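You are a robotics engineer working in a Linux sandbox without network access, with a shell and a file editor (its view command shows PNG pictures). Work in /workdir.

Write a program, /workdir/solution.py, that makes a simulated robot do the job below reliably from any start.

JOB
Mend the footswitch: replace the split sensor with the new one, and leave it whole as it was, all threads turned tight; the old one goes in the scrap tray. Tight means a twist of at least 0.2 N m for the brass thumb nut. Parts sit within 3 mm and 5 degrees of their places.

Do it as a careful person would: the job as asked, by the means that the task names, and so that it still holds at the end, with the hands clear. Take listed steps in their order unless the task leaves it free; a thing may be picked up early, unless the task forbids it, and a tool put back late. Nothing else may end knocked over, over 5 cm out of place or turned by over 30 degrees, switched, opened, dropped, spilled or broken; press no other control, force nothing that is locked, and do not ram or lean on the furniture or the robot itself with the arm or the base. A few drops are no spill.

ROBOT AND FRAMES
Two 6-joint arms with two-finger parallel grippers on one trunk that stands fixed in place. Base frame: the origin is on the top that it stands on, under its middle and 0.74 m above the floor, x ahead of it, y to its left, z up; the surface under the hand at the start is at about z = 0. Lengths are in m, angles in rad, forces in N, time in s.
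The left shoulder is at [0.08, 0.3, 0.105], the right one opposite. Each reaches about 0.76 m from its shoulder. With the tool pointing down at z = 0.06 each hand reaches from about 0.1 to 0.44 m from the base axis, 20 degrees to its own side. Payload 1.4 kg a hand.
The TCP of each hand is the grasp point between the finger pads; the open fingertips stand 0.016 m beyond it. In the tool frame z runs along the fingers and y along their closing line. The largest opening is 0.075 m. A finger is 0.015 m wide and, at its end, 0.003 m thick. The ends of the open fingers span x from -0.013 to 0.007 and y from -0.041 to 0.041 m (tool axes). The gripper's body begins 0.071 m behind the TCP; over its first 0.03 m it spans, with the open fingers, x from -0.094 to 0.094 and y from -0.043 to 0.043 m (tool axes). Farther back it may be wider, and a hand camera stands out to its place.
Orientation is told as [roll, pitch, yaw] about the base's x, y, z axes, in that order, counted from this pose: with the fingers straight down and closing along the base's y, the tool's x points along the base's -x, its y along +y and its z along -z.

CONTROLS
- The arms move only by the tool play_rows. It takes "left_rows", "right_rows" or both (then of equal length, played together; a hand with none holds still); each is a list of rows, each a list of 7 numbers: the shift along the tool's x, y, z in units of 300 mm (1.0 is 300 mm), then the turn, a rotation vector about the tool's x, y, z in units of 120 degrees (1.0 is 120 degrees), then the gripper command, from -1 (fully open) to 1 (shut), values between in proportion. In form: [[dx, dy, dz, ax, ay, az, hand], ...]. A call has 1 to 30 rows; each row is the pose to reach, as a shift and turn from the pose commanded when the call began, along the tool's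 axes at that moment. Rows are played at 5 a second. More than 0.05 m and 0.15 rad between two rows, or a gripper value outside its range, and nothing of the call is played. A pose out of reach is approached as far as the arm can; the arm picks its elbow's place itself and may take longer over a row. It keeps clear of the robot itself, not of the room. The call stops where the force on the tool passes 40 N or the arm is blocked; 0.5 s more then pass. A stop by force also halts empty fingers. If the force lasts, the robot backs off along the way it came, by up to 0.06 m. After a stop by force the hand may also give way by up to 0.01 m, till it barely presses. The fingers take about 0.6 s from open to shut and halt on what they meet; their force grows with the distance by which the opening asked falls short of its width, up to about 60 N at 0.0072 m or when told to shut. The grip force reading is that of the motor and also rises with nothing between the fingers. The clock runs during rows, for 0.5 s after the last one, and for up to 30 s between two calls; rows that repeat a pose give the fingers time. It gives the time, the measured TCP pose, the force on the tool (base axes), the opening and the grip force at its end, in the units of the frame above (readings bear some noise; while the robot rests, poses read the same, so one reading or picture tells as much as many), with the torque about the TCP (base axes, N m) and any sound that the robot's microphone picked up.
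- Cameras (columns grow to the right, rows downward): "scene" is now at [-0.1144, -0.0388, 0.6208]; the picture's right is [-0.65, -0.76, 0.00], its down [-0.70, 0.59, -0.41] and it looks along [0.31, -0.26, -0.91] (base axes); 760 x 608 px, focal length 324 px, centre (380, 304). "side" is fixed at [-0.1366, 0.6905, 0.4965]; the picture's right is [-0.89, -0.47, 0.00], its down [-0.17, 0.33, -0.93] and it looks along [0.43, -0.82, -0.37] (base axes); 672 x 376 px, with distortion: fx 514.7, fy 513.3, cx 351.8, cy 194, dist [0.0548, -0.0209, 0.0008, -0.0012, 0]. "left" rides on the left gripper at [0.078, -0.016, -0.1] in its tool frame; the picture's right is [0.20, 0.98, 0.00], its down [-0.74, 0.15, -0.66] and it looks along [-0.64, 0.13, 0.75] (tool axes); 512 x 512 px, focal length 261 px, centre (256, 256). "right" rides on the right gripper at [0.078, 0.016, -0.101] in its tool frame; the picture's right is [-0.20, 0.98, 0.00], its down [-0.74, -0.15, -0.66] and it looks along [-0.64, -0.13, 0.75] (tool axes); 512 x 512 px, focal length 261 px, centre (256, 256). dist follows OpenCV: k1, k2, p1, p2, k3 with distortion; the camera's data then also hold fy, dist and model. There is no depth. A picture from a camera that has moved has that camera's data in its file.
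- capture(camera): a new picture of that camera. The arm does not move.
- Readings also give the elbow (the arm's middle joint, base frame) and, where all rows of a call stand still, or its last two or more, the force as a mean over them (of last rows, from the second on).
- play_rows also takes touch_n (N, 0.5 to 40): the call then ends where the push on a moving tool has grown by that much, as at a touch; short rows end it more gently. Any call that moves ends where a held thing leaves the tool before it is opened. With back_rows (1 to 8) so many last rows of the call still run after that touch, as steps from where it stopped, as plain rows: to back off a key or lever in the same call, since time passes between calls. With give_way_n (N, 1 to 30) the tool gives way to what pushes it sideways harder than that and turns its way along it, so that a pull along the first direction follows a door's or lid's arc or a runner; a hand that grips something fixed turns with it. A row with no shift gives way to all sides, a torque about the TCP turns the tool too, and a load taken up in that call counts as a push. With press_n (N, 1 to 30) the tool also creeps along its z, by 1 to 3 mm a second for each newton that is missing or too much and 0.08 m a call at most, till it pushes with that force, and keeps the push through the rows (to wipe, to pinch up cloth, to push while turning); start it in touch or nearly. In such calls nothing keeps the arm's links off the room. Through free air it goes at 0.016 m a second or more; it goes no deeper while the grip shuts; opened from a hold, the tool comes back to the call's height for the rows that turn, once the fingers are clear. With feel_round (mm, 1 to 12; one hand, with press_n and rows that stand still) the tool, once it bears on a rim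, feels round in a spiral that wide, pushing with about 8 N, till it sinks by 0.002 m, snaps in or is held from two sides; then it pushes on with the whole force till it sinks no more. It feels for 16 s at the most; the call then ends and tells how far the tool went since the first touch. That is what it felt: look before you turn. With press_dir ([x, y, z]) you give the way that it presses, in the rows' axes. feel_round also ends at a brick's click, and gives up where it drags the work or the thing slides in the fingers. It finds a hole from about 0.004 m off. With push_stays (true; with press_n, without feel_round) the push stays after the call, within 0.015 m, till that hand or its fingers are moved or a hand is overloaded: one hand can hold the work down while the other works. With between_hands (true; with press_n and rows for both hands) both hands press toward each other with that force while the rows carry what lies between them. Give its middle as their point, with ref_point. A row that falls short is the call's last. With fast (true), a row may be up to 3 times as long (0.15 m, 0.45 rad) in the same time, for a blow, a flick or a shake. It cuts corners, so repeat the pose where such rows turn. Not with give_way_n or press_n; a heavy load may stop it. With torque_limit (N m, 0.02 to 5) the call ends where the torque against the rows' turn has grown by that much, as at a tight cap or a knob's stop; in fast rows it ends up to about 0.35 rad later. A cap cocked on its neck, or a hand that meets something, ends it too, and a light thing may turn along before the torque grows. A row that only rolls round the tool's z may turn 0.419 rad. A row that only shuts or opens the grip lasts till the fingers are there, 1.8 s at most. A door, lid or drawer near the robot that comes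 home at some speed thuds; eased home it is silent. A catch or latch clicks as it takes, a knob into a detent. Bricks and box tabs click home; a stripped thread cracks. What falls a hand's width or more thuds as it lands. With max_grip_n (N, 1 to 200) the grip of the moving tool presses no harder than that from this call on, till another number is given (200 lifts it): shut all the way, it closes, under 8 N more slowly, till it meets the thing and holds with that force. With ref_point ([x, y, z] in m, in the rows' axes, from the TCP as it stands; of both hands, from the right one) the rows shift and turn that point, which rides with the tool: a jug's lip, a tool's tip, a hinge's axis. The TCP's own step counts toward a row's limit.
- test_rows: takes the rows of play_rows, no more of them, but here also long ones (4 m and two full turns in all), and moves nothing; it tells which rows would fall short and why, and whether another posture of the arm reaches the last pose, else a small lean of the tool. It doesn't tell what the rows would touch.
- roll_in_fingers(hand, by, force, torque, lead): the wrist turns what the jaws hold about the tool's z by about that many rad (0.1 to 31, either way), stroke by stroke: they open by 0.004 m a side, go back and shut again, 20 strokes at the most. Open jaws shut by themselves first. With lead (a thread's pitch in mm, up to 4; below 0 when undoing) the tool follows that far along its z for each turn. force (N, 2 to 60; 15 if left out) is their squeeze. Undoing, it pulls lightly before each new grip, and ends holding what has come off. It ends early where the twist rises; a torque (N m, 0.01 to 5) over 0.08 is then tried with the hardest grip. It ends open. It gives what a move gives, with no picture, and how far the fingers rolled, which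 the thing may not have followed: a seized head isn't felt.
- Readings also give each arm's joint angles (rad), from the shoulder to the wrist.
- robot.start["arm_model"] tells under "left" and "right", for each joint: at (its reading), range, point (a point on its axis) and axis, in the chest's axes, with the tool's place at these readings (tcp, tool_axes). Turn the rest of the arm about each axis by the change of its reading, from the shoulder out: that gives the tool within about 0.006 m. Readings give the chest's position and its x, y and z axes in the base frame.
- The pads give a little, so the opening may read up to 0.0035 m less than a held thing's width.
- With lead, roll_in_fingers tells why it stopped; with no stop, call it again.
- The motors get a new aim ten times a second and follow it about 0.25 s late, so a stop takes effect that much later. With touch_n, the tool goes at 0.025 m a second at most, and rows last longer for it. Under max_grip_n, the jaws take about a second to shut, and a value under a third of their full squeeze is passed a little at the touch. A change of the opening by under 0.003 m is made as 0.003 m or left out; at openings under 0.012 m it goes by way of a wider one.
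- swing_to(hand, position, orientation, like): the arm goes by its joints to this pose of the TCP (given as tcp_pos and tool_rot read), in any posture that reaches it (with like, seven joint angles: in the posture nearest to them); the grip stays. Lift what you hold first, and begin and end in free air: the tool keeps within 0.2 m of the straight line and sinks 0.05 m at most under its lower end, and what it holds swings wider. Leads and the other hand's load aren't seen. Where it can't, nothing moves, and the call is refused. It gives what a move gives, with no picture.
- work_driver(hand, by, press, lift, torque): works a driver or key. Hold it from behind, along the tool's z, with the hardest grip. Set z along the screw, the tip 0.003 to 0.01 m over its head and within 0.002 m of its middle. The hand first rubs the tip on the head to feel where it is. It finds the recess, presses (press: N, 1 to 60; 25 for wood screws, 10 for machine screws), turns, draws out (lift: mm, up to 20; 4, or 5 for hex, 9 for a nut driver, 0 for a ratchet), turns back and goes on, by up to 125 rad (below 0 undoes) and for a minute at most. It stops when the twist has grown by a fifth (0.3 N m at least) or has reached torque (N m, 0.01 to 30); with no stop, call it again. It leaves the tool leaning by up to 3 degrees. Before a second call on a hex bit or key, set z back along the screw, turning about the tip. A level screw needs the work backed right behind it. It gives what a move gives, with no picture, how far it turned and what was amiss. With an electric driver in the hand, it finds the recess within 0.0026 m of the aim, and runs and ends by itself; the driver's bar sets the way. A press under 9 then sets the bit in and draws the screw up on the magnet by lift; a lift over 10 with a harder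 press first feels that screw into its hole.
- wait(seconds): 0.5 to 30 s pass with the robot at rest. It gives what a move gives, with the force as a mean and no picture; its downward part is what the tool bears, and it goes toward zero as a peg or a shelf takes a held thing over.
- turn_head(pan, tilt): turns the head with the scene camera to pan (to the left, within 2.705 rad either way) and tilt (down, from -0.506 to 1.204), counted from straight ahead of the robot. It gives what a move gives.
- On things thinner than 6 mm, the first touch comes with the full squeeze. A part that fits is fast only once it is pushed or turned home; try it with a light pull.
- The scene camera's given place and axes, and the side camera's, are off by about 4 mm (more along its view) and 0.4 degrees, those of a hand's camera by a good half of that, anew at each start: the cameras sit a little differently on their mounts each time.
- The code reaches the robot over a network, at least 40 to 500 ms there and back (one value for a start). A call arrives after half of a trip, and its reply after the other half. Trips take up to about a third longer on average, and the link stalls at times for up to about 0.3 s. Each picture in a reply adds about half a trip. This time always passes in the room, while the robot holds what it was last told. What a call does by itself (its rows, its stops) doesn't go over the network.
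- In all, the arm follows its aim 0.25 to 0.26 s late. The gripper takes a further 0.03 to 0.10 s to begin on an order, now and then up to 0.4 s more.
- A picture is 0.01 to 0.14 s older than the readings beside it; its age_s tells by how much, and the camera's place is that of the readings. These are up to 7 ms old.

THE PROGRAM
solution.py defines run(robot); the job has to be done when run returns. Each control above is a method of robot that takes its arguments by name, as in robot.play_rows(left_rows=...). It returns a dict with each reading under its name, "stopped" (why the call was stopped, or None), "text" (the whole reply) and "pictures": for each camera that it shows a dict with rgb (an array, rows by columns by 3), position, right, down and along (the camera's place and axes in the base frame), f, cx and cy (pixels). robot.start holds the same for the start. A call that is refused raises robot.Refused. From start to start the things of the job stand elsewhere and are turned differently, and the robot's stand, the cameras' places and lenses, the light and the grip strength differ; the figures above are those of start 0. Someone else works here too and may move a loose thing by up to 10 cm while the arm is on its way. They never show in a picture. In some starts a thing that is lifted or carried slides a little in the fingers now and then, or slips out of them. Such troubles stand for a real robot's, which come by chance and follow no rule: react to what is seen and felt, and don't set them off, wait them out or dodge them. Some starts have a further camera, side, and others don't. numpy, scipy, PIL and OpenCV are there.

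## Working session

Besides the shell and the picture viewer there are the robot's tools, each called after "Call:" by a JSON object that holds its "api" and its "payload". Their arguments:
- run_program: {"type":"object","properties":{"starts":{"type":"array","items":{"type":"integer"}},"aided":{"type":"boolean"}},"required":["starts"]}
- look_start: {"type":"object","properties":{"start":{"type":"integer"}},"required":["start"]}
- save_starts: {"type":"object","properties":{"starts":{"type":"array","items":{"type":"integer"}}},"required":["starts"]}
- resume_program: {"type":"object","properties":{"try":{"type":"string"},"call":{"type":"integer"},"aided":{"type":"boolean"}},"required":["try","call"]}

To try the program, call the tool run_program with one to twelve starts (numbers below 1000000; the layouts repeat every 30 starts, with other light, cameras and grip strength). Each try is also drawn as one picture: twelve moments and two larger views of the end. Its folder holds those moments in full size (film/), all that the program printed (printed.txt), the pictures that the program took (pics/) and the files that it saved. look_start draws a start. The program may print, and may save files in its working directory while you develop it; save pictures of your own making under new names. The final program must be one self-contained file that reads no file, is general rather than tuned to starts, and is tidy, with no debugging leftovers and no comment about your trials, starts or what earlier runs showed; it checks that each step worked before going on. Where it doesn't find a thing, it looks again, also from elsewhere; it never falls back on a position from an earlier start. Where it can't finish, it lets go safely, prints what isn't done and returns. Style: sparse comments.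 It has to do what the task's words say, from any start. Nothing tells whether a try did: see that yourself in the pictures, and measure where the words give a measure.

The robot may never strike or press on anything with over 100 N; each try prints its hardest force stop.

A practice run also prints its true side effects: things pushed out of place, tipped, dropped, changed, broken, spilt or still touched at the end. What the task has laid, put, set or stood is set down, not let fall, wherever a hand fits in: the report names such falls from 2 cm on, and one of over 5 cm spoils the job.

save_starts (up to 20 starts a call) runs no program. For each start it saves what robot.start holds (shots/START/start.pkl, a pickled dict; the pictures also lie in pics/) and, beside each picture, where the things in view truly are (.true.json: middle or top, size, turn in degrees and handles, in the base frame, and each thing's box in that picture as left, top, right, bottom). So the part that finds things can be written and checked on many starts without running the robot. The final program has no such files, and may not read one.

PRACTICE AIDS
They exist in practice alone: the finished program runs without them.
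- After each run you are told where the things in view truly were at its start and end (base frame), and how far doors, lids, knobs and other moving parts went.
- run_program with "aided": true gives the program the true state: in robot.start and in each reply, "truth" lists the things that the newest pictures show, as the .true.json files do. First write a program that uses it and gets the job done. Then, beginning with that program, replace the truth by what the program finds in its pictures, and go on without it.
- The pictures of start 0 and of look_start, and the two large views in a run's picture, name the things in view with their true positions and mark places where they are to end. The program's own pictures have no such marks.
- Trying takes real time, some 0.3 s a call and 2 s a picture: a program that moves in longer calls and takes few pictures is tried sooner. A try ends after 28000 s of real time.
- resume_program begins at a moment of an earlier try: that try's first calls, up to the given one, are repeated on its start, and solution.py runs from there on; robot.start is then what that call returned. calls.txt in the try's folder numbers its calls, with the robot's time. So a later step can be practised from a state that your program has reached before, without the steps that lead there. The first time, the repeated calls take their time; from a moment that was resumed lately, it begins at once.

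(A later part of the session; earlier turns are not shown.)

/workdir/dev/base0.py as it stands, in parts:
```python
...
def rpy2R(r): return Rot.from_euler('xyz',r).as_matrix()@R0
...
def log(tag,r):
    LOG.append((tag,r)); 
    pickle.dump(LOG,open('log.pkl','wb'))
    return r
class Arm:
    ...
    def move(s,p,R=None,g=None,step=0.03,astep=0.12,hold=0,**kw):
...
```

```bash
cd /workdir; ls -R runs/005_start11 | head -80; cat runs/005_start11/calls.txt | cut -c1-200; head -40 runs/005_start11/printed.txt
```

```text
runs/005_start11:
calls.txt
film
film.png
log.pkl
pics
printed.txt
solution.py

runs/005_start11/film:
00_0s.png
01_0s.png
02_3s.png
03_3s.png
04_10s.png
05_10s.png
06_17s.png
07_17s.png
08_23s.png
09_23s.png
10_25s.png
11_25s.png

runs/005_start11/pics:
000_left.json
000_left.png
000_right.json
000_right.png
000_scene.json
000_scene.png
000_side.json
000_side.png
003_scene.json
003_scene.png
005_left.json
005_left.png
007_left.json
007_left.png
010_left.json
010_left.png
012_left.json
012_left.png
015_left.json
015_left.png
017_left.json
017_left.png
020_left.json
020_left.png
022_left.json
022_left.png
1 1.3 s play_rows
2 3.0 s turn_head
3 3.3 s capture
4 6.0 s play_rows
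5 6.4 s capture
6 7.8 s play_rows
7 8.1 s capture
8 9.9 s play_rows
9 10.2 s capture
10 12.6 s play_rows
11 12.9 s capture
12 16.6 s play_rows
13 16.9 s capture
14 18.7 s play_rows
15 19.0 s capture
16 22.8 s play_rows
17 23.1 s capture
18 24.7 s play_rows
19 24.9 s capture
['Refused', '__class__', '__delattr__', '__dict__', '__dir__', '__doc__', '__eq__', '__firstlineno__', '__format__', '__ge__', '__getattr__', '__getattribute__', '__getstate__', '__gt__', '__hash__', '__init__', '__init_subclass__', '__le__', '__lt__', '__module__', '__ne__', '__new__', '__reduce__', '__reduce_ex__', '__repr__', '__setattr__', '__sizeof__', '__static_attributes__', '__str__', '__subclasshook__', '__weakref__', '_answer', '_n', 'start']
move [0.35  0.296 0.2  ] [-0.004  0.005 -0.002] -> [0.3764 0.2961 0.1566] [-0.003, 0.018, -0.002] [0.8, 0.8, -0.9] None []
time: 1.3
left_tcp_pos: [0.3764, 0.2961, 0.1566]
left_tool_rot: [-0.003, 0.018, -0.002]
left_wrist_force: [0.8, 0.8, -0.9]
left_ft_torque: [-0.02, 0.0, 0.02]
left_width: 0.0749
left_gripper_force: 0.1
left_joint angles: [0.009, 0.375, 0.0, 1.253, 1.531, 1.567, 0.007]
left_elbow: [0.177, 0.2989, 0.3508]
left hand out of reach, approached as far as the arm can: row 3 (row 3: joint 4 at its end (1 is at the shoulder); short by 0.024 m and 0.0 rad)
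right_tcp_pos: [0.3061, -0.2962, 0.1274]
right_tool_rot: [0.007, 0.005, -0.002]
right_wrist_force: [0.0, -0.2, -0.3]
right_ft_torque: [-0.03, -0.01, -0.02]
right_width: 0.0749
right_gripper_force: 0.1
right_joint angles: [0.009, 0.072, 0.0, 1.744, 1.332, 1.564, 0.01]
right_elbow: [0.099, -0.3, 0.368]
left joints allow a turn about the tool's z of: [2.094, -2.094]
chest position: [0.0, -0.0001, 0.1051]
chest axes: [[1.0, 0.0, 0.0], [0.0, 1.0, 0.0], [0.0, 0.0, 1.0]]
head pan, tilt: [0.077, 1.194]
dict_keys(['stopped', 'text', 'time', 'left_tcp_pos', 'left_tool_rot', 'left_wrist_force', 'left_ft_torque', 'left_width', 'left_gripper_force', 'left_joint angles', 'left_elbow', 'left hand out of reach, approached as far as the arm can', 'right_tcp_pos', 'right_tool_rot', 'right_wrist_force', 'right_ft_torque', 'right_width', 'right_gripper_force', 'right_joint angles', 'right_elbow', "left joints allow a turn about the tool's z of", 'chest position', 'chest axes', 'head pan, tilt', 'truth', 'pictures'])
time: 3.0
left_tcp_pos: [0.3764, 0.2961, 0.1567]
left_tool_rot: [-0.003, 0.018, -0.002]
left_wrist_force: [1.1, 0.6, 0.2]
left_ft_torque: [0.01, -0.01, -0.03]
left_width: 0.0749
left_gripper_force: 0.0
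left_joint angles: [0.009, 0.375, 0.0, 1.253, 1.531, 1.567, 0.007]
left_elbow: [0.177, 0.2989, 0.3508]
right_tcp_pos: [0.3061, -0.2962, 0.1274]
right_tool_rot: [0.007, 0.005, -0.002]
right_wrist_force: [-0.1, -0.6, 0.6]
right_ft_torque: [0.04, 0.0, 0.01]
right_width: 0.0749
right_gripper_force: 0.1
```

```bash
cd /workdir; cat > mont.py <<'E'
import sys
from PIL import Image, ImageDraw
out=sys.argv[1]; n=int(sys.argv[2]); sc=float(sys.argv[3]); fs=sys.argv[4:]
ims=[Image.open(f).convert('RGB') for f in fs]
ims=[i.resize((int(i.width*sc),int(i.height*sc)),Image.LANCZOS) for i in ims]
w=max(i.width for i in ims);h=max(i.height for i in ims)
W=Image.new('RGB',(w*n,h*((len(ims)+n-1)//n)))
for k,i in enumerate(ims):
    ImageDraw.Draw(i).text((3,3),fs[k].split('/')[-1],fill=(255,255,0))
    W.paste(i,(w*(k%n),h*(k//n)))
W.save(out)
E
d=runs/005_start11/pics; python3 mont.py pics/a.png 3 1.2 $d/005_left.png $d/007_left.png $d/010_left.png $d/015_left.png $d/017_left.png $d/020_left.png
python3 -c "
from PIL import Image
Image.open('$d/003_scene.png').crop((200,130,600,560)).resize((1200,1290),Image.LANCZOS).save('pics/b.png')"
```

```text
(no output)
```

View /workdir/pics/a.png

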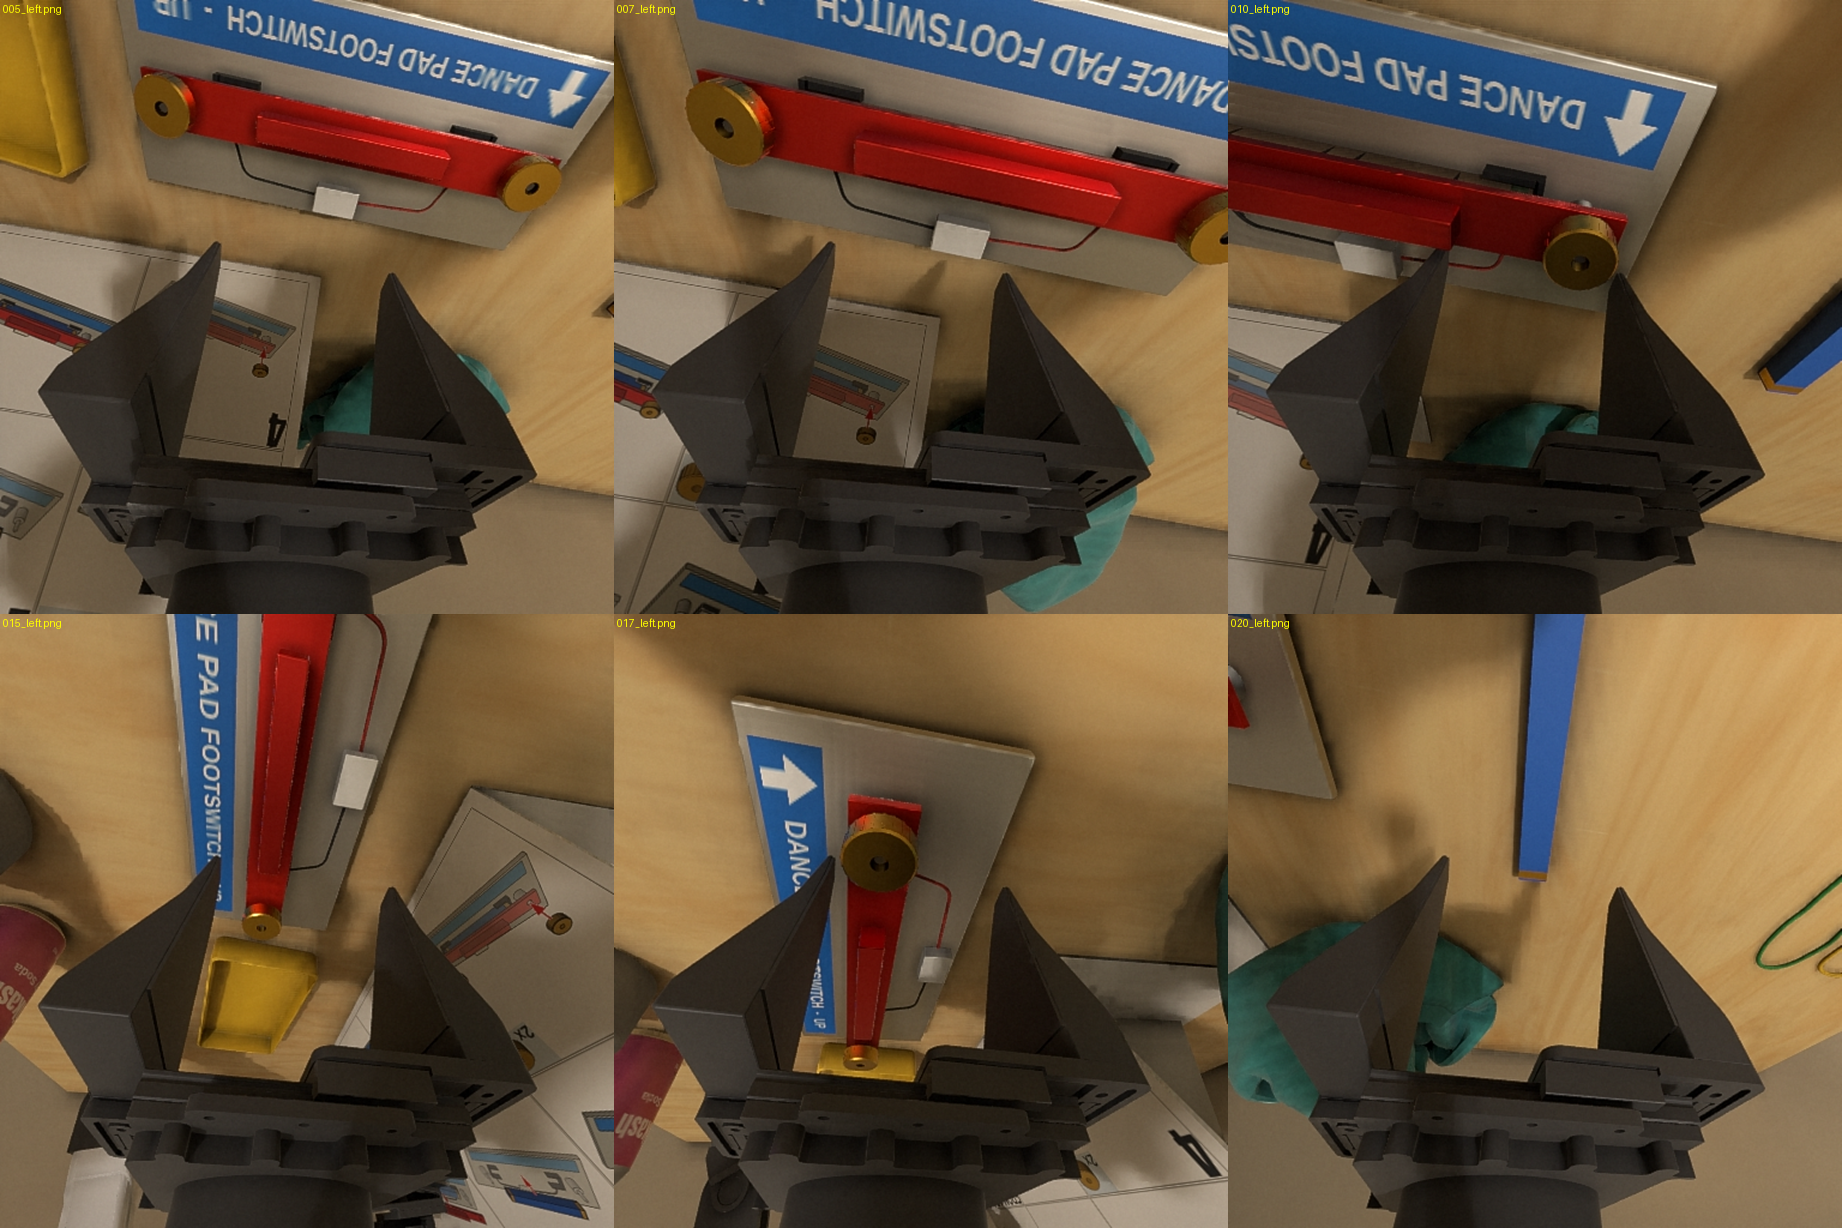

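View /workdir/pics/b.png

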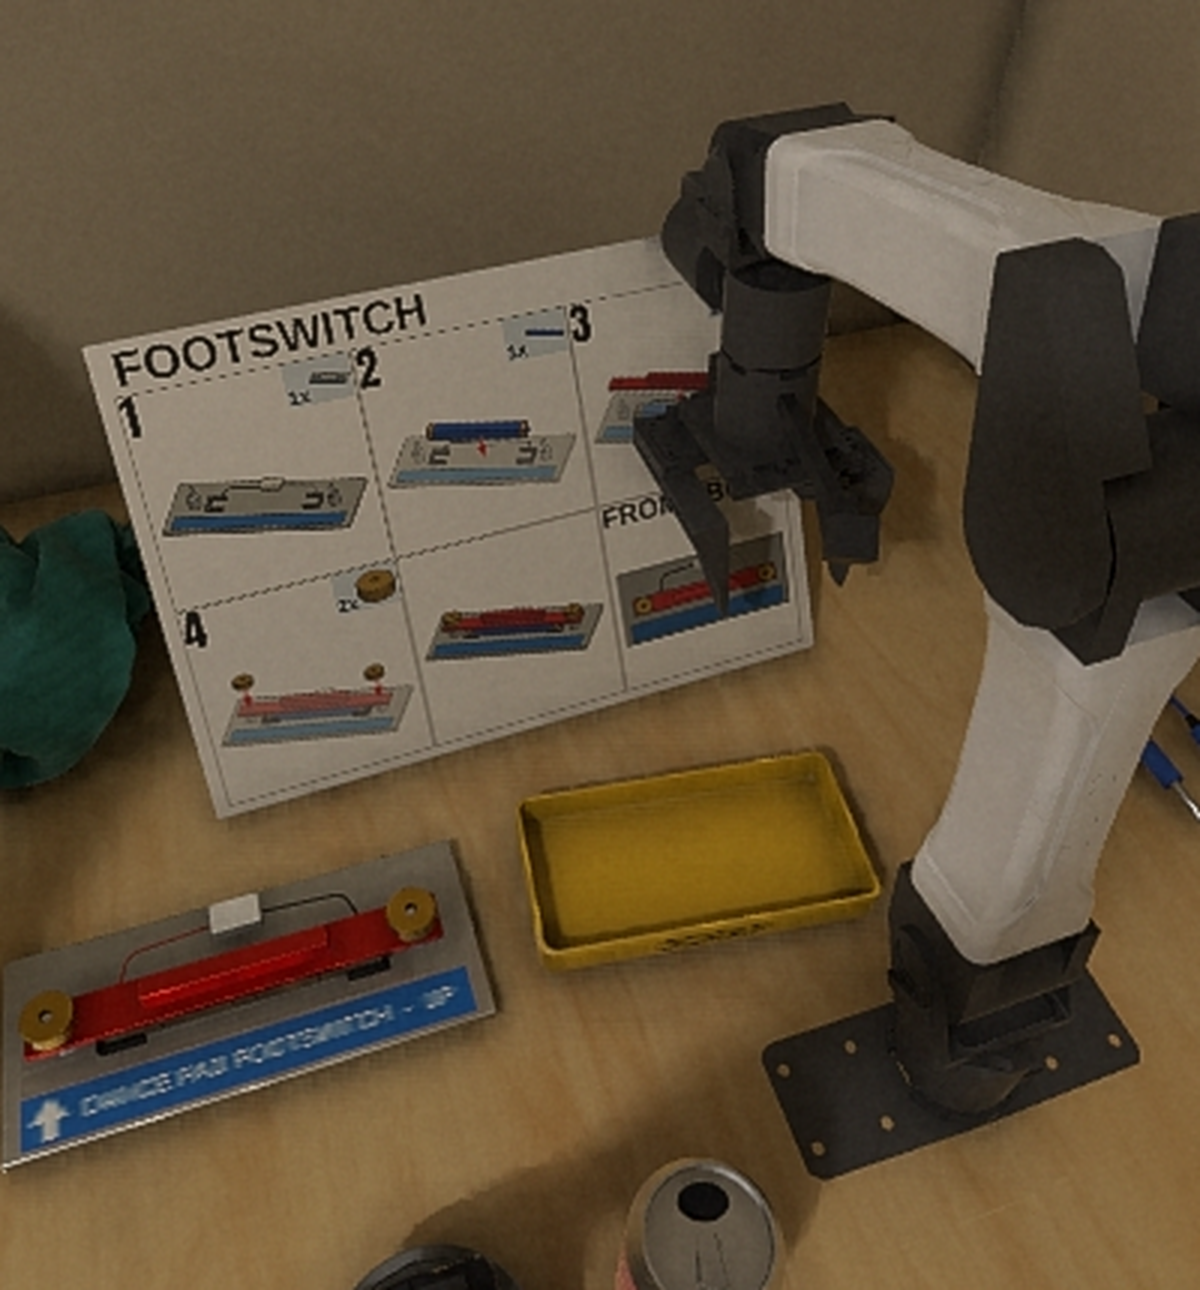

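```bash
cd /workdir; cat > crop.py <<'E'
import sys
from PIL import Image, ImageDraw
f,x0,y0,x1,y1,sc,out=sys.argv[1],*map(int,sys.argv[2:7]),sys.argv[7]
im=Image.open(f).convert('RGB').crop((x0,y0,x1,y1)).resize(((x1-x0)*sc,(y1-y0)*sc),Image.BICUBIC)
d=ImageDraw.Draw(im)
for x in range((x0+19)//20*20,x1,20):
    d.line([((x-x0+.5)*sc,0),((x-x0+.5)*sc,8)],fill=(0,255,0)); d.text(((x-x0)*sc,9),str(x),fill=(0,255,0))
for y in range((y0+19)//20*20,y1,20):
    d.line([(0,(y-y0+.5)*sc),(8,(y-y0+.5)*sc)],fill=(0,255,0)); d.text((10,(y-y0)*sc),str(y),fill=(0,255,0))
im.save(out)
E
d=runs/005_start11/pics; python3 crop.py $d/005_left.png 80 0 512 250 4 pics/a.png;  python3 crop.py $d/017_left.png 80 50 380 400 4 pics/b.png; cat $d/005_left.json $d/017_left.json
```

```text
{"position": [0.1737, 0.0466, 0.2205], "right": [-0.2036, 0.979, 0.0029], "down": [0.7409, 0.1522, 0.6543], "along": [0.6401, 0.1354, -0.7563], "f": 261.1, "cx": 256.0, "cy": 256.0, "age_s": 0.031}{"position": [0.2169, 0.233, 0.1435], "right": [0.9786, 0.2058, 0.0039], "down": [0.1529, -0.7393, 0.6558], "along": [0.1378, -0.6412, -0.7549], "f": 261.1, "cx": 256.0, "cy": 256.0, "age_s": 0.029}
```

View /workdir/pics/a.png

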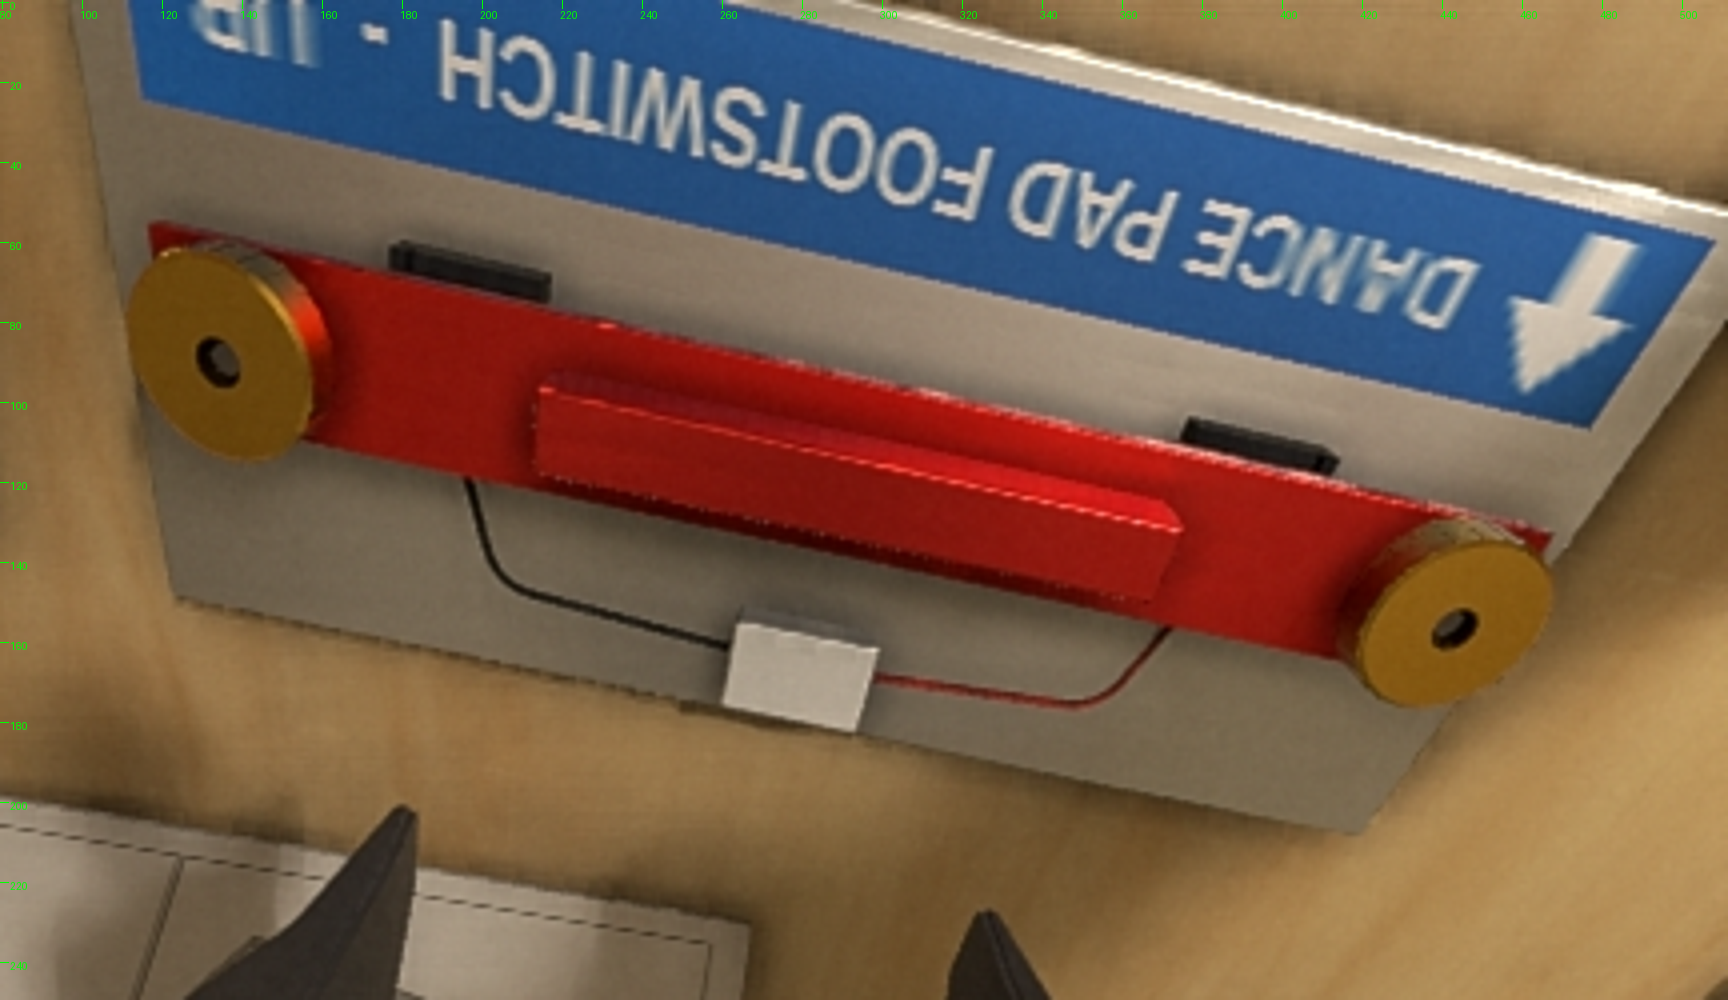

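View /workdir/pics/b.png

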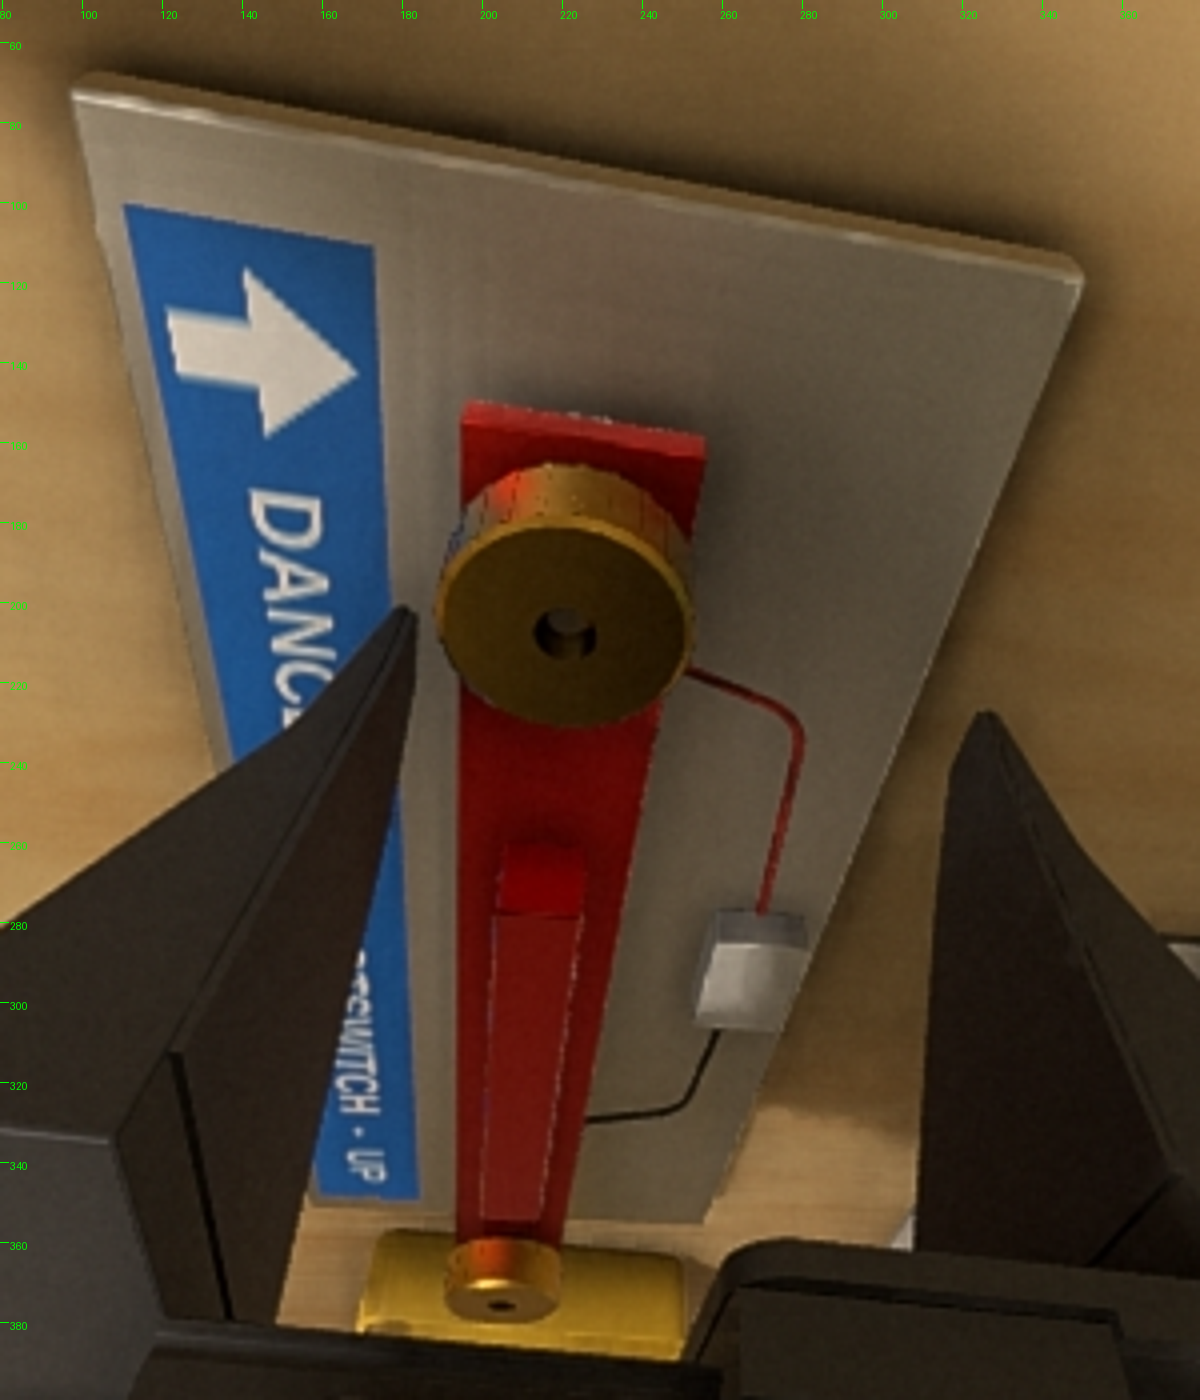

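```bash
cd /workdir; cat > dev/fit0.py <<'E'
import numpy as np, json
from scipy.optimize import least_squares
from scipy.spatial.transform import Rotation as Rot
np.set_printoptions(precision=4,suppress=True)
d='runs/005_start11/pics/'
obs={'005_left':((80,0),{'P+-':(172,595),'P++':(1362,835),'Li-':(141,99),'Li+':(1591,429),'Lo+':(1716,241),'N-':(218,362),'N+':(1455,628),'A':(1524,394),'W--':(737,622),'W-+':(879,649),'W++':(856,732),'W+-':(723,705),'R--':(540,387),'R-+':(1183,531),'R++':(1157,603),'R+-':(533,473)}),
'017_left':((80,50),{'P-+':(72,93),'P++':(1084,278),'P+-':(703,1223),'Lo+':(123,203),'Li+':(374,246),'Li-':(419,1199),'Lo-':(316,1195),'A':(358,373),'N+':(565,633),'N-':(501,1306),'W-+':(710,943),'W++':(808,950),'W+-':(782,1032),'W--':(696,1025),'R-+':(497,913),'R++':(583,918),'R+-':(541,1221),'R--':(481,1218)})}
names='zp xi xo yl ax ay wx0 wx1 wy wz rx ry'.split(); p0=[.005,-.025,-.05,.12,-.027,.105,.03,.046,.011,.013,.006,.05]
def pt(n,q):
    s=lambda c:1 if c=='+' else -1
    if n[0]=='P': return [.055*s(n[1]),.13*s(n[2]),q['zp']]
    if n[0]=='L': return [q['x'+n[1]],q['yl']*s(n[2]),q['zp']]
    if n[0]=='N': return [0,.097*s(n[1]),.046]
    if n[0]=='A': return [q['ax'],q['ay'],q['zp']]
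    if n[0]=='W': return [q['wx1' if n[1]=='+' else 'wx0'],q['wy']*s(n[2]),q['wz']]
    if n[0]=='R': return [q['rx']*s(n[1]),q['ry']*s(n[2]),.046]
cams={k:json.load(open(d+k+'.json')) for k in obs}
def res(x):
    q=dict(zip(names,x)); o=[]
    for i,(k,(off,pts)) in enumerate(obs.items()):
        c=cams[k]; e=x[len(names)+6*i:][:6]
        R=Rot.from_rotvec(e[3:]).as_matrix()@np.array([c['right'],c['down'],c['along']]).T; t=np.array(c['position'])+e[:3]
        for n,u in pts.items():
            v=R.T@(np.array(pt(n,q))+[.207,.06,0]-t)
            o+=list(v[:2]/v[2]*c['f']+256-(np.array(u)/4+off))
    return np.array(o)
r=least_squares(res,p0+[0]*12)
print(dict(zip(names,r.x.round(4)))); print(r.x[len(names):].reshape(-1,6)); print(r.fun.round(1))
E
python3 dev/fit0.py
```

```text
{'zp': np.float64(0.0103), 'xi': np.float64(-0.0252), 'xo': np.float64(-0.0514), 'yl': np.float64(0.1205), 'ax': np.float64(-0.0279), 'ay': np.float64(0.1061), 'wx0': np.float64(0.0322), 'wx1': np.float64(0.0501), 'wy': np.float64(0.0138), 'wz': np.float64(0.0197), 'rx': np.float64(0.0058), 'ry': np.float64(0.0497)}
[[-0.0133 -0.0041 -0.001  -0.0795 -0.044  -0.031 ]
 [-0.0095 -0.0092 -0.0046 -0.0749 -0.0425 -0.0373]]
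[-0.3  0.3 -0.6  0.7  0.4 -0.6 -0.2 -0.1  0.7 -0.8  0.6  0.2 -0.1  0.3
 -0.7 -0.5  0.6 -0.2 -0.   0.3 -0.5  0.5 -0.1  0.5 -0.2  0.2  0.9 -0.4
 -1.3  0.3  0.4 -0.2 -1.2 -0.1 -0.3  0.4 -0.   0.7  0.6 -0.   0.4 -0.1
  0.2 -0.   1.  -0.1  0.1 -0.6  0.4  0.5  0.4 -0.1  1.3 -0.2  0.2 -0.
 -1.3 -0.2 -1.3  0.   0.2 -0.5 -0.4  0.  -0.5  0.2  0.3  0.3]
```

```bash
cd /workdir; cat dev/base0.py > solution.py; cat >> solution.py <<'E'
def run(robot):
    log('start',robot.start)
    tr=robot.start['truth']
    print(type(tr))
    th=tr if isinstance(tr,list) else tr['things']
    m=np.array([t for t in th if t['name']=='sensor mount'][0]['centre']); m[2]=0
    h='right' if m[1]<-0.1 else 'left'
    a=Arm(robot,h)
    def cap(tag):
        r=robot.capture(camera=h); log((tag,a.p.copy(),a.R.copy()),r)
    az=0 if h=='right' else -0.9
    for d,rpy,g in [([.06,0,.13],[0,0,0],-1),([.04,0,.09],[0,0,0],-.5),([0,.097,.085],[0,0,0],0),([0,.097,.085],[0,0,-.8],0.5),([0,.097,.085],[0,0,-1.57],1),([0,.03,.085],[0,0,-1.57],-1),([0,0,.13],[0,0,-1.57],-0.2),
        ([0,-.097,.085],[0,0,-1.57],-.2),([0,-.097,.085],[0,0,-.8],-.2),([0,-.097,.085],[0,0,0],-.2),([0,-.097,.085],[0,0,.8+az],-.2),([0,-.097,.085],[0,0,1.57+az],-.2),([0,-.03,.085],[0,0,1.57+az],-.2),([0,.06,.1],[0,0,1.57+az],-.2),
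        ([.08,.06,.09],[0,0,0],-.2),([.08,.06,.09],[0,0,-1.57],-.2),([.04,.19,.09],[0,0,-1.57],-1),([.08,0,.14],[0,-.3,0],-1),([.02,0,.11],[.2,0,0],-1),([.02,0,.11],[-.2,0,0],-1),([.01,.0,.085],[0,0,0],-1)]:
        a.move(m+d,rpy2R(rpy),g,step=0.04); cap('view')
    p=a.p.copy()
    for ax in range(3):
        for k in [2,4,6,4,2,0,-2,-4,0]:
            q=p.copy(); q[ax]+=k*0.001
            r=a.move(q); log(('step',a.p.copy(),a.R.copy()),r)
            if k in(6,-4) and ax<2 or ax==1: cap('stepview')
    r=robot.wait(seconds=2); print(r['text'])
    r=robot.swing_to(hand=h,position=list(map(float,m+[.03,0,.1])),orientation=[0,0,0]); print(r['text'])
E
```

```text
(no output)
```

Call:
{"api": "run_program", "payload": {"starts": [0,15], "aided": true}}

```text
start 0: the program ran to its end; ended at 63 s after 82 calls; force stops 0; side effects: none; picture: runs/006_start0/film.png
truly, at the start (base frame, m): sensor middle [0.256, 0.031, 0.008], turned 166.0 degrees; red pressure bar middle [0.257, -0.29, 0.037], turned -90.0 degrees; brass thumb nut middle [0.257, -0.193, 0.039], turned -90.0 degrees; brass thumb nut middle [0.257, -0.387, 0.039], turned -90.0 degrees; split sensor middle [0.257, -0.29, 0.019], turned -90.0 degrees; scrap tray top [0.225, -0.55, 0.004], turned -101.0 degrees; yellow lead middle [0.344, 0.29, 0.003]; red lead middle [0.344, 0.36, 0.003]; green lead middle [0.344, 0.22, 0.003]; sensor mount middle [0.257, -0.29, 0.022], turned -90.0 degrees; teal t-shirt middle [0.53, -0.166, 0.046], its own corners (two of the hem, then the upper outer ends) [[0.629, -0.209, 0.002], [0.597, -0.19, 0.002], [0.627, -0.127, 0.031], [0.626, -0.14, 0.004]], the middle of its top edge [0.472, -0.145, 0.079], 13% lying open; yellow jack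 plug middle [0.217, 0.312, 0.007], turned -96.0 degrees; yellow jack plug middle [0.217, 0.268, 0.007], turned -114.0 degrees; red jack plug middle [0.217, 0.338, 0.007], turned -95.0 degrees; green jack plug middle [0.217, 0.242, 0.007], turned -111.0 degrees; red jack plug middle [0.217, 0.382, 0.007], turned -95.0 degrees
truly, at the end (base frame, m): sensor middle [0.256, 0.031, 0.008], turned 166.0 degrees; red pressure bar middle [0.257, -0.29, 0.037], turned -90.0 degrees; brass thumb nut middle [0.257, -0.193, 0.039], turned -90.0 degrees; brass thumb nut middle [0.257, -0.387, 0.039], turned -90.0 degrees; split sensor middle [0.257, -0.29, 0.019], turned -90.0 degrees; scrap tray top [0.225, -0.55, 0.004], turned -101.0 degrees; sensor mount middle [0.257, -0.29, 0.022], turned -90.0 degrees; yellow lead middle [0.344, 0.29, 0.003]; red lead middle [0.344, 0.36, 0.003]; green lead middle [0.344, 0.22, 0.003]; yellow jack plug middle [0.217, 0.312, 0.007], turned -96.0 degrees; yellow jack plug middle [0.217, 0.268, 0.007], turned -114.0 degrees; red jack plug middle [0.217, 0.338, 0.007], turned -95.0 degrees; green jack plug middle [0.217, 0.242, 0.007], turned -111.0 degrees; red jack plug middle [0.217, 0.382, 0.007], turned -95.0 degrees; green jack plug middle [0.217, 0.198, 0.007], turned -101.0 degrees
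5, -0.8, -1.3] None []
move [ 0.267 -0.29   0.089] [0. 0. 0.] -> [ 0.2732 -0.3151  0.0867] [-0.001, 0.005, 0.007] [-0.5, 0.2, -0.2] None []
move [ 0.267 -0.29   0.091] [0. 0. 0.] -> [ 0.2726 -0.3151  0.088 ] [-0.002, 0.007, 0.009] [0.2, -0.3, -1.1] None []
move [ 0.267 -0.29   0.089] [0. 0. 0.] -> [ 0.2729 -0.315   0.0878] [-0.002, 0.007, 0.009] [-0.9, 0.8, -0.6] None []
move [ 0.267 -0.29   0.087] [0. 0. 0.] -> [ 0.2749 -0.3152  0.0873] [-0.002, 0.0, 0.009] [0.3, -0.3, 0.4] None []
move [ 0.267 -0.29   0.085] [0. 0. 0.] -> [ 0.2762 -0.315   0.0866] [-0.002, -0.007, 0.008] [-1.9, -0.5, 0.2] None []
move [ 0.267 -0.29   0.083] [0. 0. 0.] -> [ 0.2767 -0.3153  0.0849] [-0.002, -0.007, 0.007] [1.5, -0.6, 1.4] None []
move [ 0.267 -0.29   0.081] [0. 0. 0.] -> [ 0.2767 -0.3151  0.0829] [-0.002, -0.007, 0.007] [-0.8, -0.5, 0.8] None []
move [ 0.267 -0.29   0.085] [0. 0. 0.] -> [ 0.2749 -0.3148  0.0834] [0.0, 0.0, 0.007] [-0.7, -0.2, -0.4] None []
time: 62.4
left_tcp_pos: [0.3964, 0.2954, 0.1149]
left_tool_rot: [-0.007, 0.016, 0.0]
left_wrist_force: [-0.6, 0.7, 0.0]
left_mean force: [0.07, 0.04, 0.06]
left_ft_torque: [-0.03, 0.02, 0.01]
left_width: 0.075
left_gripper_force: 0.1
left_joint angles: [0.009, 0.44, 0.0, 1.33, 1.388, 1.564, 0.009]
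left_elbow: [0.1921, 0.299, 0.344]
right_tcp_pos: [0.275, -0.3148, 0.0834]
right_tool_rot: [0.0, 0.0, 0.007]
right_wrist_force: [-0.1, 0.1, 0.6]
right_mean force: [-0.43, -0.11, -0.39]
right_ft_torque: [-0.05, -0.03, -0.01]
right_width: 0.0748
right_gripper_force: 0.1
right_joint angles: [-0.056, -0.033, 0.0, 2.025, 1.15, 1.571, -0.063]
right_elbow: [0.0711, -0.3011, 0.3689]
chest position: [0.0001, -0.0, 0.105]
chest axes: [[1.0, 0.0, 0.0], [0.0, 1.0, 0.0], [0.0, 0.0, 1.0]]
head pan, tilt: [-0.705, 1.152]
time: 63.2
left_tcp_pos: [0.3964, 0.2955, 0.115]
left_tool_rot: [-0.007, 0.016, 0.0]
left_wrist_force: [0.9, 0.1, 0.0]
left_ft_torque: [0.01, 0.0, 0.01]
left_width: 0.075
left_gripper_force: 0.0
left_joint angles: [0.009, 0.44, 0.0, 1.33, 1.388, 1.564, 0.009]
left_elbow: [0.1921, 0.299, 0.344]
right_tcp_pos: [0.2859, -0.2913, 0.0989]
right_tool_rot: [0.0, -0.002, -0.002]
right_wrist_force: [-2.6, -0.2, -1.4]
right_ft_torque: [-0.04, 0.01, 0.01]
right_width: 0.0748
right_gripper_force: 0.0
right_joint angles: [0.031, -0.002, 0.0, 1.93, 1.211, 1.571, 0.033]
right_elbow: [0.0789, -0.299, 0.3689]
chest position: [0.0001, -0.0, 0.105]
chest axes: [[1.0, 0.0, 0.0], [0.0, 1.0, 0.0], [0.0, 0.0, 1.0]]
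head pan, tilt: [-0.705, 1.152]

start 15: the program ran to its end; ended at 68 s after 82 calls; force stops 0; side effects: none; picture: runs/006_start15/film.png
truly, at the start (base frame, m): sensor middle [0.214, 0.332, 0.008], turned -108.0 degrees; red pressure bar middle [0.207, 0.06, 0.037], turned -90.0 degrees; brass thumb nut middle [0.207, 0.157, 0.039], turned -90.0 degrees; brass thumb nut middle [0.207, -0.037, 0.039], turned -90.0 degrees; split sensor middle [0.207, 0.06, 0.019], turned -90.0 degrees; scrap tray top [0.202, -0.209, 0.004], turned -78.0 degrees; footswitch leaflet middle [0.494, -0.217, 0.133], turned -95.0 degrees; teal t-shirt middle [0.48, 0.184, 0.046], its own corners (two of the hem, then the upper outer ends) [[0.579, 0.141, 0.002], [0.547, 0.16, 0.002], [0.577, 0.223, 0.031], [0.576, 0.21, 0.004]], the middle of its top edge [0.422, 0.205, 0.079], 13% lying open; scrap tray middle [0.202, -0.209, 0.014], turned -78.0 degrees; green lead middle [0.294, 0.57, 0.003]; sensor mount middle [0.207, 0.06, 0.022], turned -90.0 degrees; green jack plug middle [0.167, 0.548, 0.007], turned -101.0 degrees; blue lead middle [0.294, -0.545, 0.003]; yellow lead middle [0.294, 0.64, 0.003]; blue jack plug middle [0.167, -0.523, 0.007], turned 94.0 degrees; green jack plug middle [0.167, 0.592, 0.007], turned -111.0 degrees
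truly, at the end (base frame, m): sensor middle [0.214, 0.332, 0.008], turned -108.0 degrees; red pressure bar middle [0.207, 0.06, 0.037], turned -90.0 degrees; brass thumb nut middle [0.207, 0.157, 0.039], turned -90.0 degrees; brass thumb nut middle [0.207, -0.037, 0.039], turned -90.0 degrees; split sensor middle [0.207, 0.06, 0.019], turned -90.0 degrees; scrap tray top [0.202, -0.209, 0.004], turned -78.0 degrees; sensor mount middle [0.207, 0.06, 0.022], turned -90.0 degrees; footswitch leaflet middle [0.494, -0.217, 0.133], turned -95.0 degrees; scrap tray middle [0.202, -0.209, 0.014], turned -78.0 degrees; teal t-shirt middle [0.48, 0.184, 0.046], its own corners (two of the hem, then the upper outer ends) [[0.579, 0.141, 0.002], [0.547, 0.16, 0.002], [0.577, 0.223, 0.031], [0.576, 0.21, 0.004]], the middle of its top edge [0.422, 0.205, 0.079], 13% lying open; empty drink can middle [0.002, -0.12, 0.058], turned -15.0 degrees; blue lead middle [0.294, -0.545, 0.003]; blue jack plug middle [0.167, -0.523, 0.007], turned 94.0 degrees; blue jack plug middle [0.167, -0.567, 0.007], turned -94.0 degrees
 [0.2151 0.0592 0.085 ] [0.0, 0.002, 0.002] [-0.5, 0.1, -1.3] None []
move [0.217 0.06  0.089] [0. 0. 0.] -> [0.2146 0.0601 0.0859] [0.004, 0.005, 0.002] [-1.2, 1.2, -0.5] None []
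move [0.217 0.06  0.091] [0. 0. 0.] -> [0.2149 0.0598 0.0879] [0.004, 0.005, 0.002] [-0.6, 0.7, -1.5] None []
move [0.217 0.06  0.089] [0. 0. 0.] -> [0.2152 0.0594 0.0878] [0.002, 0.005, 0.002] [-0.1, 0.2, -0.2] None []
move [0.217 0.06  0.087] [0. 0. 0.] -> [0.2163 0.0582 0.0873] [-0.003, 0.0, 0.002] [-0.3, -1.1, 0.7] None []
move [0.217 0.06  0.085] [0. 0. 0.] -> [0.2168 0.058  0.086 ] [-0.007, -0.001, 0.002] [0.6, -1.0, -0.6] None []
move [0.217 0.06  0.083] [0. 0. 0.] -> [0.2168 0.0578 0.0847] [-0.007, -0.003, 0.002] [0.4, -1.0, 0.3] None []
move [0.217 0.06  0.081] [0. 0. 0.] -> [0.2167 0.0583 0.0835] [-0.007, -0.003, 0.002] [0.0, -0.3, 0.1] None []
move [0.217 0.06  0.085] [0. 0. 0.] -> [0.2157 0.0594 0.084 ] [-0.002, 0.002, 0.002] [-0.7, -0.3, -0.1] None []
time: 66.9
left_tcp_pos: [0.2158, 0.0592, 0.084]
left_tool_rot: [-0.002, 0.002, 0.002]
left_wrist_force: [-1.2, 0.5, -0.7]
left_mean force: [-0.8, 0.43, -0.5]
left_ft_torque: [-0.03, 0.05, 0.0]
left_width: 0.075
left_gripper_force: 0.1
left_joint angles: [0.876, 0.166, 0.0, 1.808, 1.166, 1.569, 0.878]
left_elbow: [0.1012, 0.2511, 0.3649]
right_tcp_pos: [0.3872, -0.222, 0.1224]
right_tool_rot: [-0.007, 0.026, 0.0]
right_wrist_force: [0.3, 0.0, -0.6]
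right_mean force: [0.16, -0.16, -0.07]
right_ft_torque: [0.0, -0.02, -0.02]
right_width: 0.075
right_gripper_force: 0.1
right_joint angles: [0.208, 0.447, 0.0, 1.29, 1.431, 1.571, 0.208]
right_elbow: [0.191, -0.272, 0.3429]
chest position: [-0.0002, -0.0, 0.105]
chest axes: [[1.0, 0.0, 0.0], [0.0, 1.0, 0.0], [0.0, 0.0, 1.0]]
head pan, tilt: [0.209, 0.93]
time: 67.8
left_tcp_pos: [0.2345, 0.06, 0.1004]
left_tool_rot: [-0.007, -0.004, 0.002]
left_wrist_force: [-2.0, 1.9, -1.0]
left_ft_torque: [-0.03, -0.04, 0.02]
left_width: 0.075
left_gripper_force: 0.0
left_joint angles: [0.831, 0.197, 0.0, 1.705, 1.232, 1.569, 0.834]
left_elbow: [0.1079, 0.2469, 0.3641]
right_tcp_pos: [0.3872, -0.222, 0.1224]
right_tool_rot: [-0.007, 0.026, 0.0]
right_wrist_force: [0.0, -0.2, 0.1]
right_ft_torque: [0.04, 0.03, 0.0]
right_width: 0.075
right_gripper_force: 0.1
right_joint angles: [0.208, 0.447, 0.0, 1.29, 1.431, 1.571, 0.208]
right_elbow: [0.191, -0.272, 0.3429]
chest position: [-0.0002, -0.0, 0.105]
chest axes: [[1.0, 0.0, 0.0], [0.0, 1.0, 0.0], [0.0, 0.0, 1.0]]
head pan, tilt: [0.209, 0.93]
```

```bash
cd /workdir; head -24 runs/006_start0/printed.txt | cut -c1-150;  python3 - <<'E'
import pickle
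L=pickle.load(open('runs/006_start0/log.pkl','rb'))
for t,r in L[1:22]:
    print(r['right_joint angles'],r['right_width'],r['right_gripper_force'])
E
d=runs/006_start0/pics; python3 mont.py pics/a.png 5 0.8 $(ls $d/*_right.png | sed -n 2,21p)
```

```text
<class 'list'>
move [ 0.317 -0.29   0.13 ] [0. 0. 0.] -> [ 0.3174 -0.2905  0.1304] [0.0, 0.003, 0.002] [1.9, 1.0, 1.2] None []
move [ 0.297 -0.29   0.09 ] [0. 0. 0.] -> [ 0.2976 -0.29    0.0906] [-0.002, 0.003, 0.004] [2.0, -0.5, 0.9] None []
move [ 0.257 -0.193  0.085] [0. 0. 0.] -> [ 0.2587 -0.1921  0.0859] [0.002, 0.007, 0.005] [1.5, -0.2, -0.1] None []
move [ 0.257 -0.193  0.085] [ 0.   0.  -0.8] -> [ 0.2594 -0.1915  0.0848] [0.0, 0.002, -0.791] [0.6, 0.6, 0.5] None []
move [ 0.257 -0.193  0.085] [ 0.    0.   -1.57] -> [ 0.2589 -0.1932  0.0861] [0.004, -0.002, -1.567] [0.7, -0.1, 0.0] None []
move [ 0.257 -0.26   0.085] [ 0.    0.   -1.57] -> [ 0.2582 -0.2592  0.0872] [0.007, -0.002, -1.572] [0.2, 0.0, 0.0] None []
move [ 0.257 -0.29   0.13 ] [ 0.    0.   -1.57] -> [ 0.2553 -0.2893  0.1299] [0.0, -0.005, -1.574] [-1.0, 0.5, -0.4] None []
move [ 0.257 -0.387  0.085] [ 0.    0.   -1.57] -> [ 0.2576 -0.3882  0.0874] [0.002, -0.009, -1.574] [-1.4, 0.5, 0.4] None []
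move [ 0.257 -0.387  0.085] [ 0.   0.  -0.8] -> [ 0.2554 -0.3864  0.0846] [-0.003, 0.0, -0.807] [-0.5, -0.4, -1.0] None []
move [ 0.257 -0.387  0.085] [0. 0. 0.] -> [ 0.2582 -0.3883  0.0854] [-0.002, 0.002, -0.008] [1.2, -0.7, 0.4] None []
move [ 0.257 -0.387  0.085] [0.  0.  0.8] -> [ 0.2592 -0.3885  0.0855] [0.0, 0.0, 0.787] [2.5, -1.3, 0.1] None []
move [ 0.257 -0.387  0.085] [0.   0.   1.57] -> [ 0.2593 -0.3876  0.086 ] [-0.008, 0.002, 1.564] [0.5, 0.3, 0.8] None []
move [ 0.257 -0.32   0.085] [0.   0.   1.57] -> [ 0.2569 -0.3208  0.0855] [0.0, -0.005, 1.571] [-0.6, -0.6, -0.4] None []
move [ 0.257 -0.23   0.1  ] [0.   0.   1.57] -> [ 0.2556 -0.2304  0.0988] [0.003, -0.009, 1.571] [-1.3, -1.6, -2.1] None []
move [ 0.337 -0.23   0.09 ] [0. 0. 0.] -> [ 0.335  -0.2284  0.09  ] [-0.001, 0.002, 0.007] [-2.6, -0.5, -0.8] None []
move [ 0.337 -0.23   0.09 ] [ 0.    0.   -1.57] -> [ 0.338  -0.2291  0.0889] [-0.005, 0.0, -1.56] [1.4, -0.4, 0.6] None []
move [ 0.297 -0.1    0.09 ] [ 0.    0.   -1.57] -> [ 0.3036 -0.1255  0.0905] [0.0, 0.005, -1.565] [-0.5, 0.0, -1.1] None []
move [ 0.337 -0.29   0.14 ] [ 0.  -0.3  0. ] -> [ 0.3427 -0.3128  0.133 ] [0.002, -0.279, 0.007] [0.4, 1.5, -1.2] None []
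move [ 0.277 -0.29   0.11 ] [0.2 0.  0. ] -> [ 0.2868 -0.3133  0.112 ] [0.194, -0.012, 0.002] [0.2, 1.2, 0.8] None []
move [ 0.277 -0.29   0.11 ] [-0.2  0.   0. ] -> [ 0.2869 -0.3145  0.1093] [-0.194, 0.002, 0.011] [1.4, -0.7, 1.2] None []
move [ 0.267 -0.29   0.085] [0. 0. 0.] -> [ 0.2757 -0.3136  0.084 ] [-0.002, 0.003, 0.005] [2.5, 0.2, 1.3] None []
move [ 0.269 -0.29   0.085] [0. 0. 0.] -> [ 0.2756 -0.3139  0.084 ] [-0.001, 0.003, 0.007] [0.8, 0.9, -0.5] None []
move [ 0.271 -0.29   0.085] [0. 0. 0.] -> [ 0.2759 -0.3139  0.0837] [-0.001, 0.005, 0.007] [-2.2, 0.5, -1.7] None []Traceback (most recent call last):
  File "<stdin>", line 4, in <module>
KeyError: 'right_joint angles'
```

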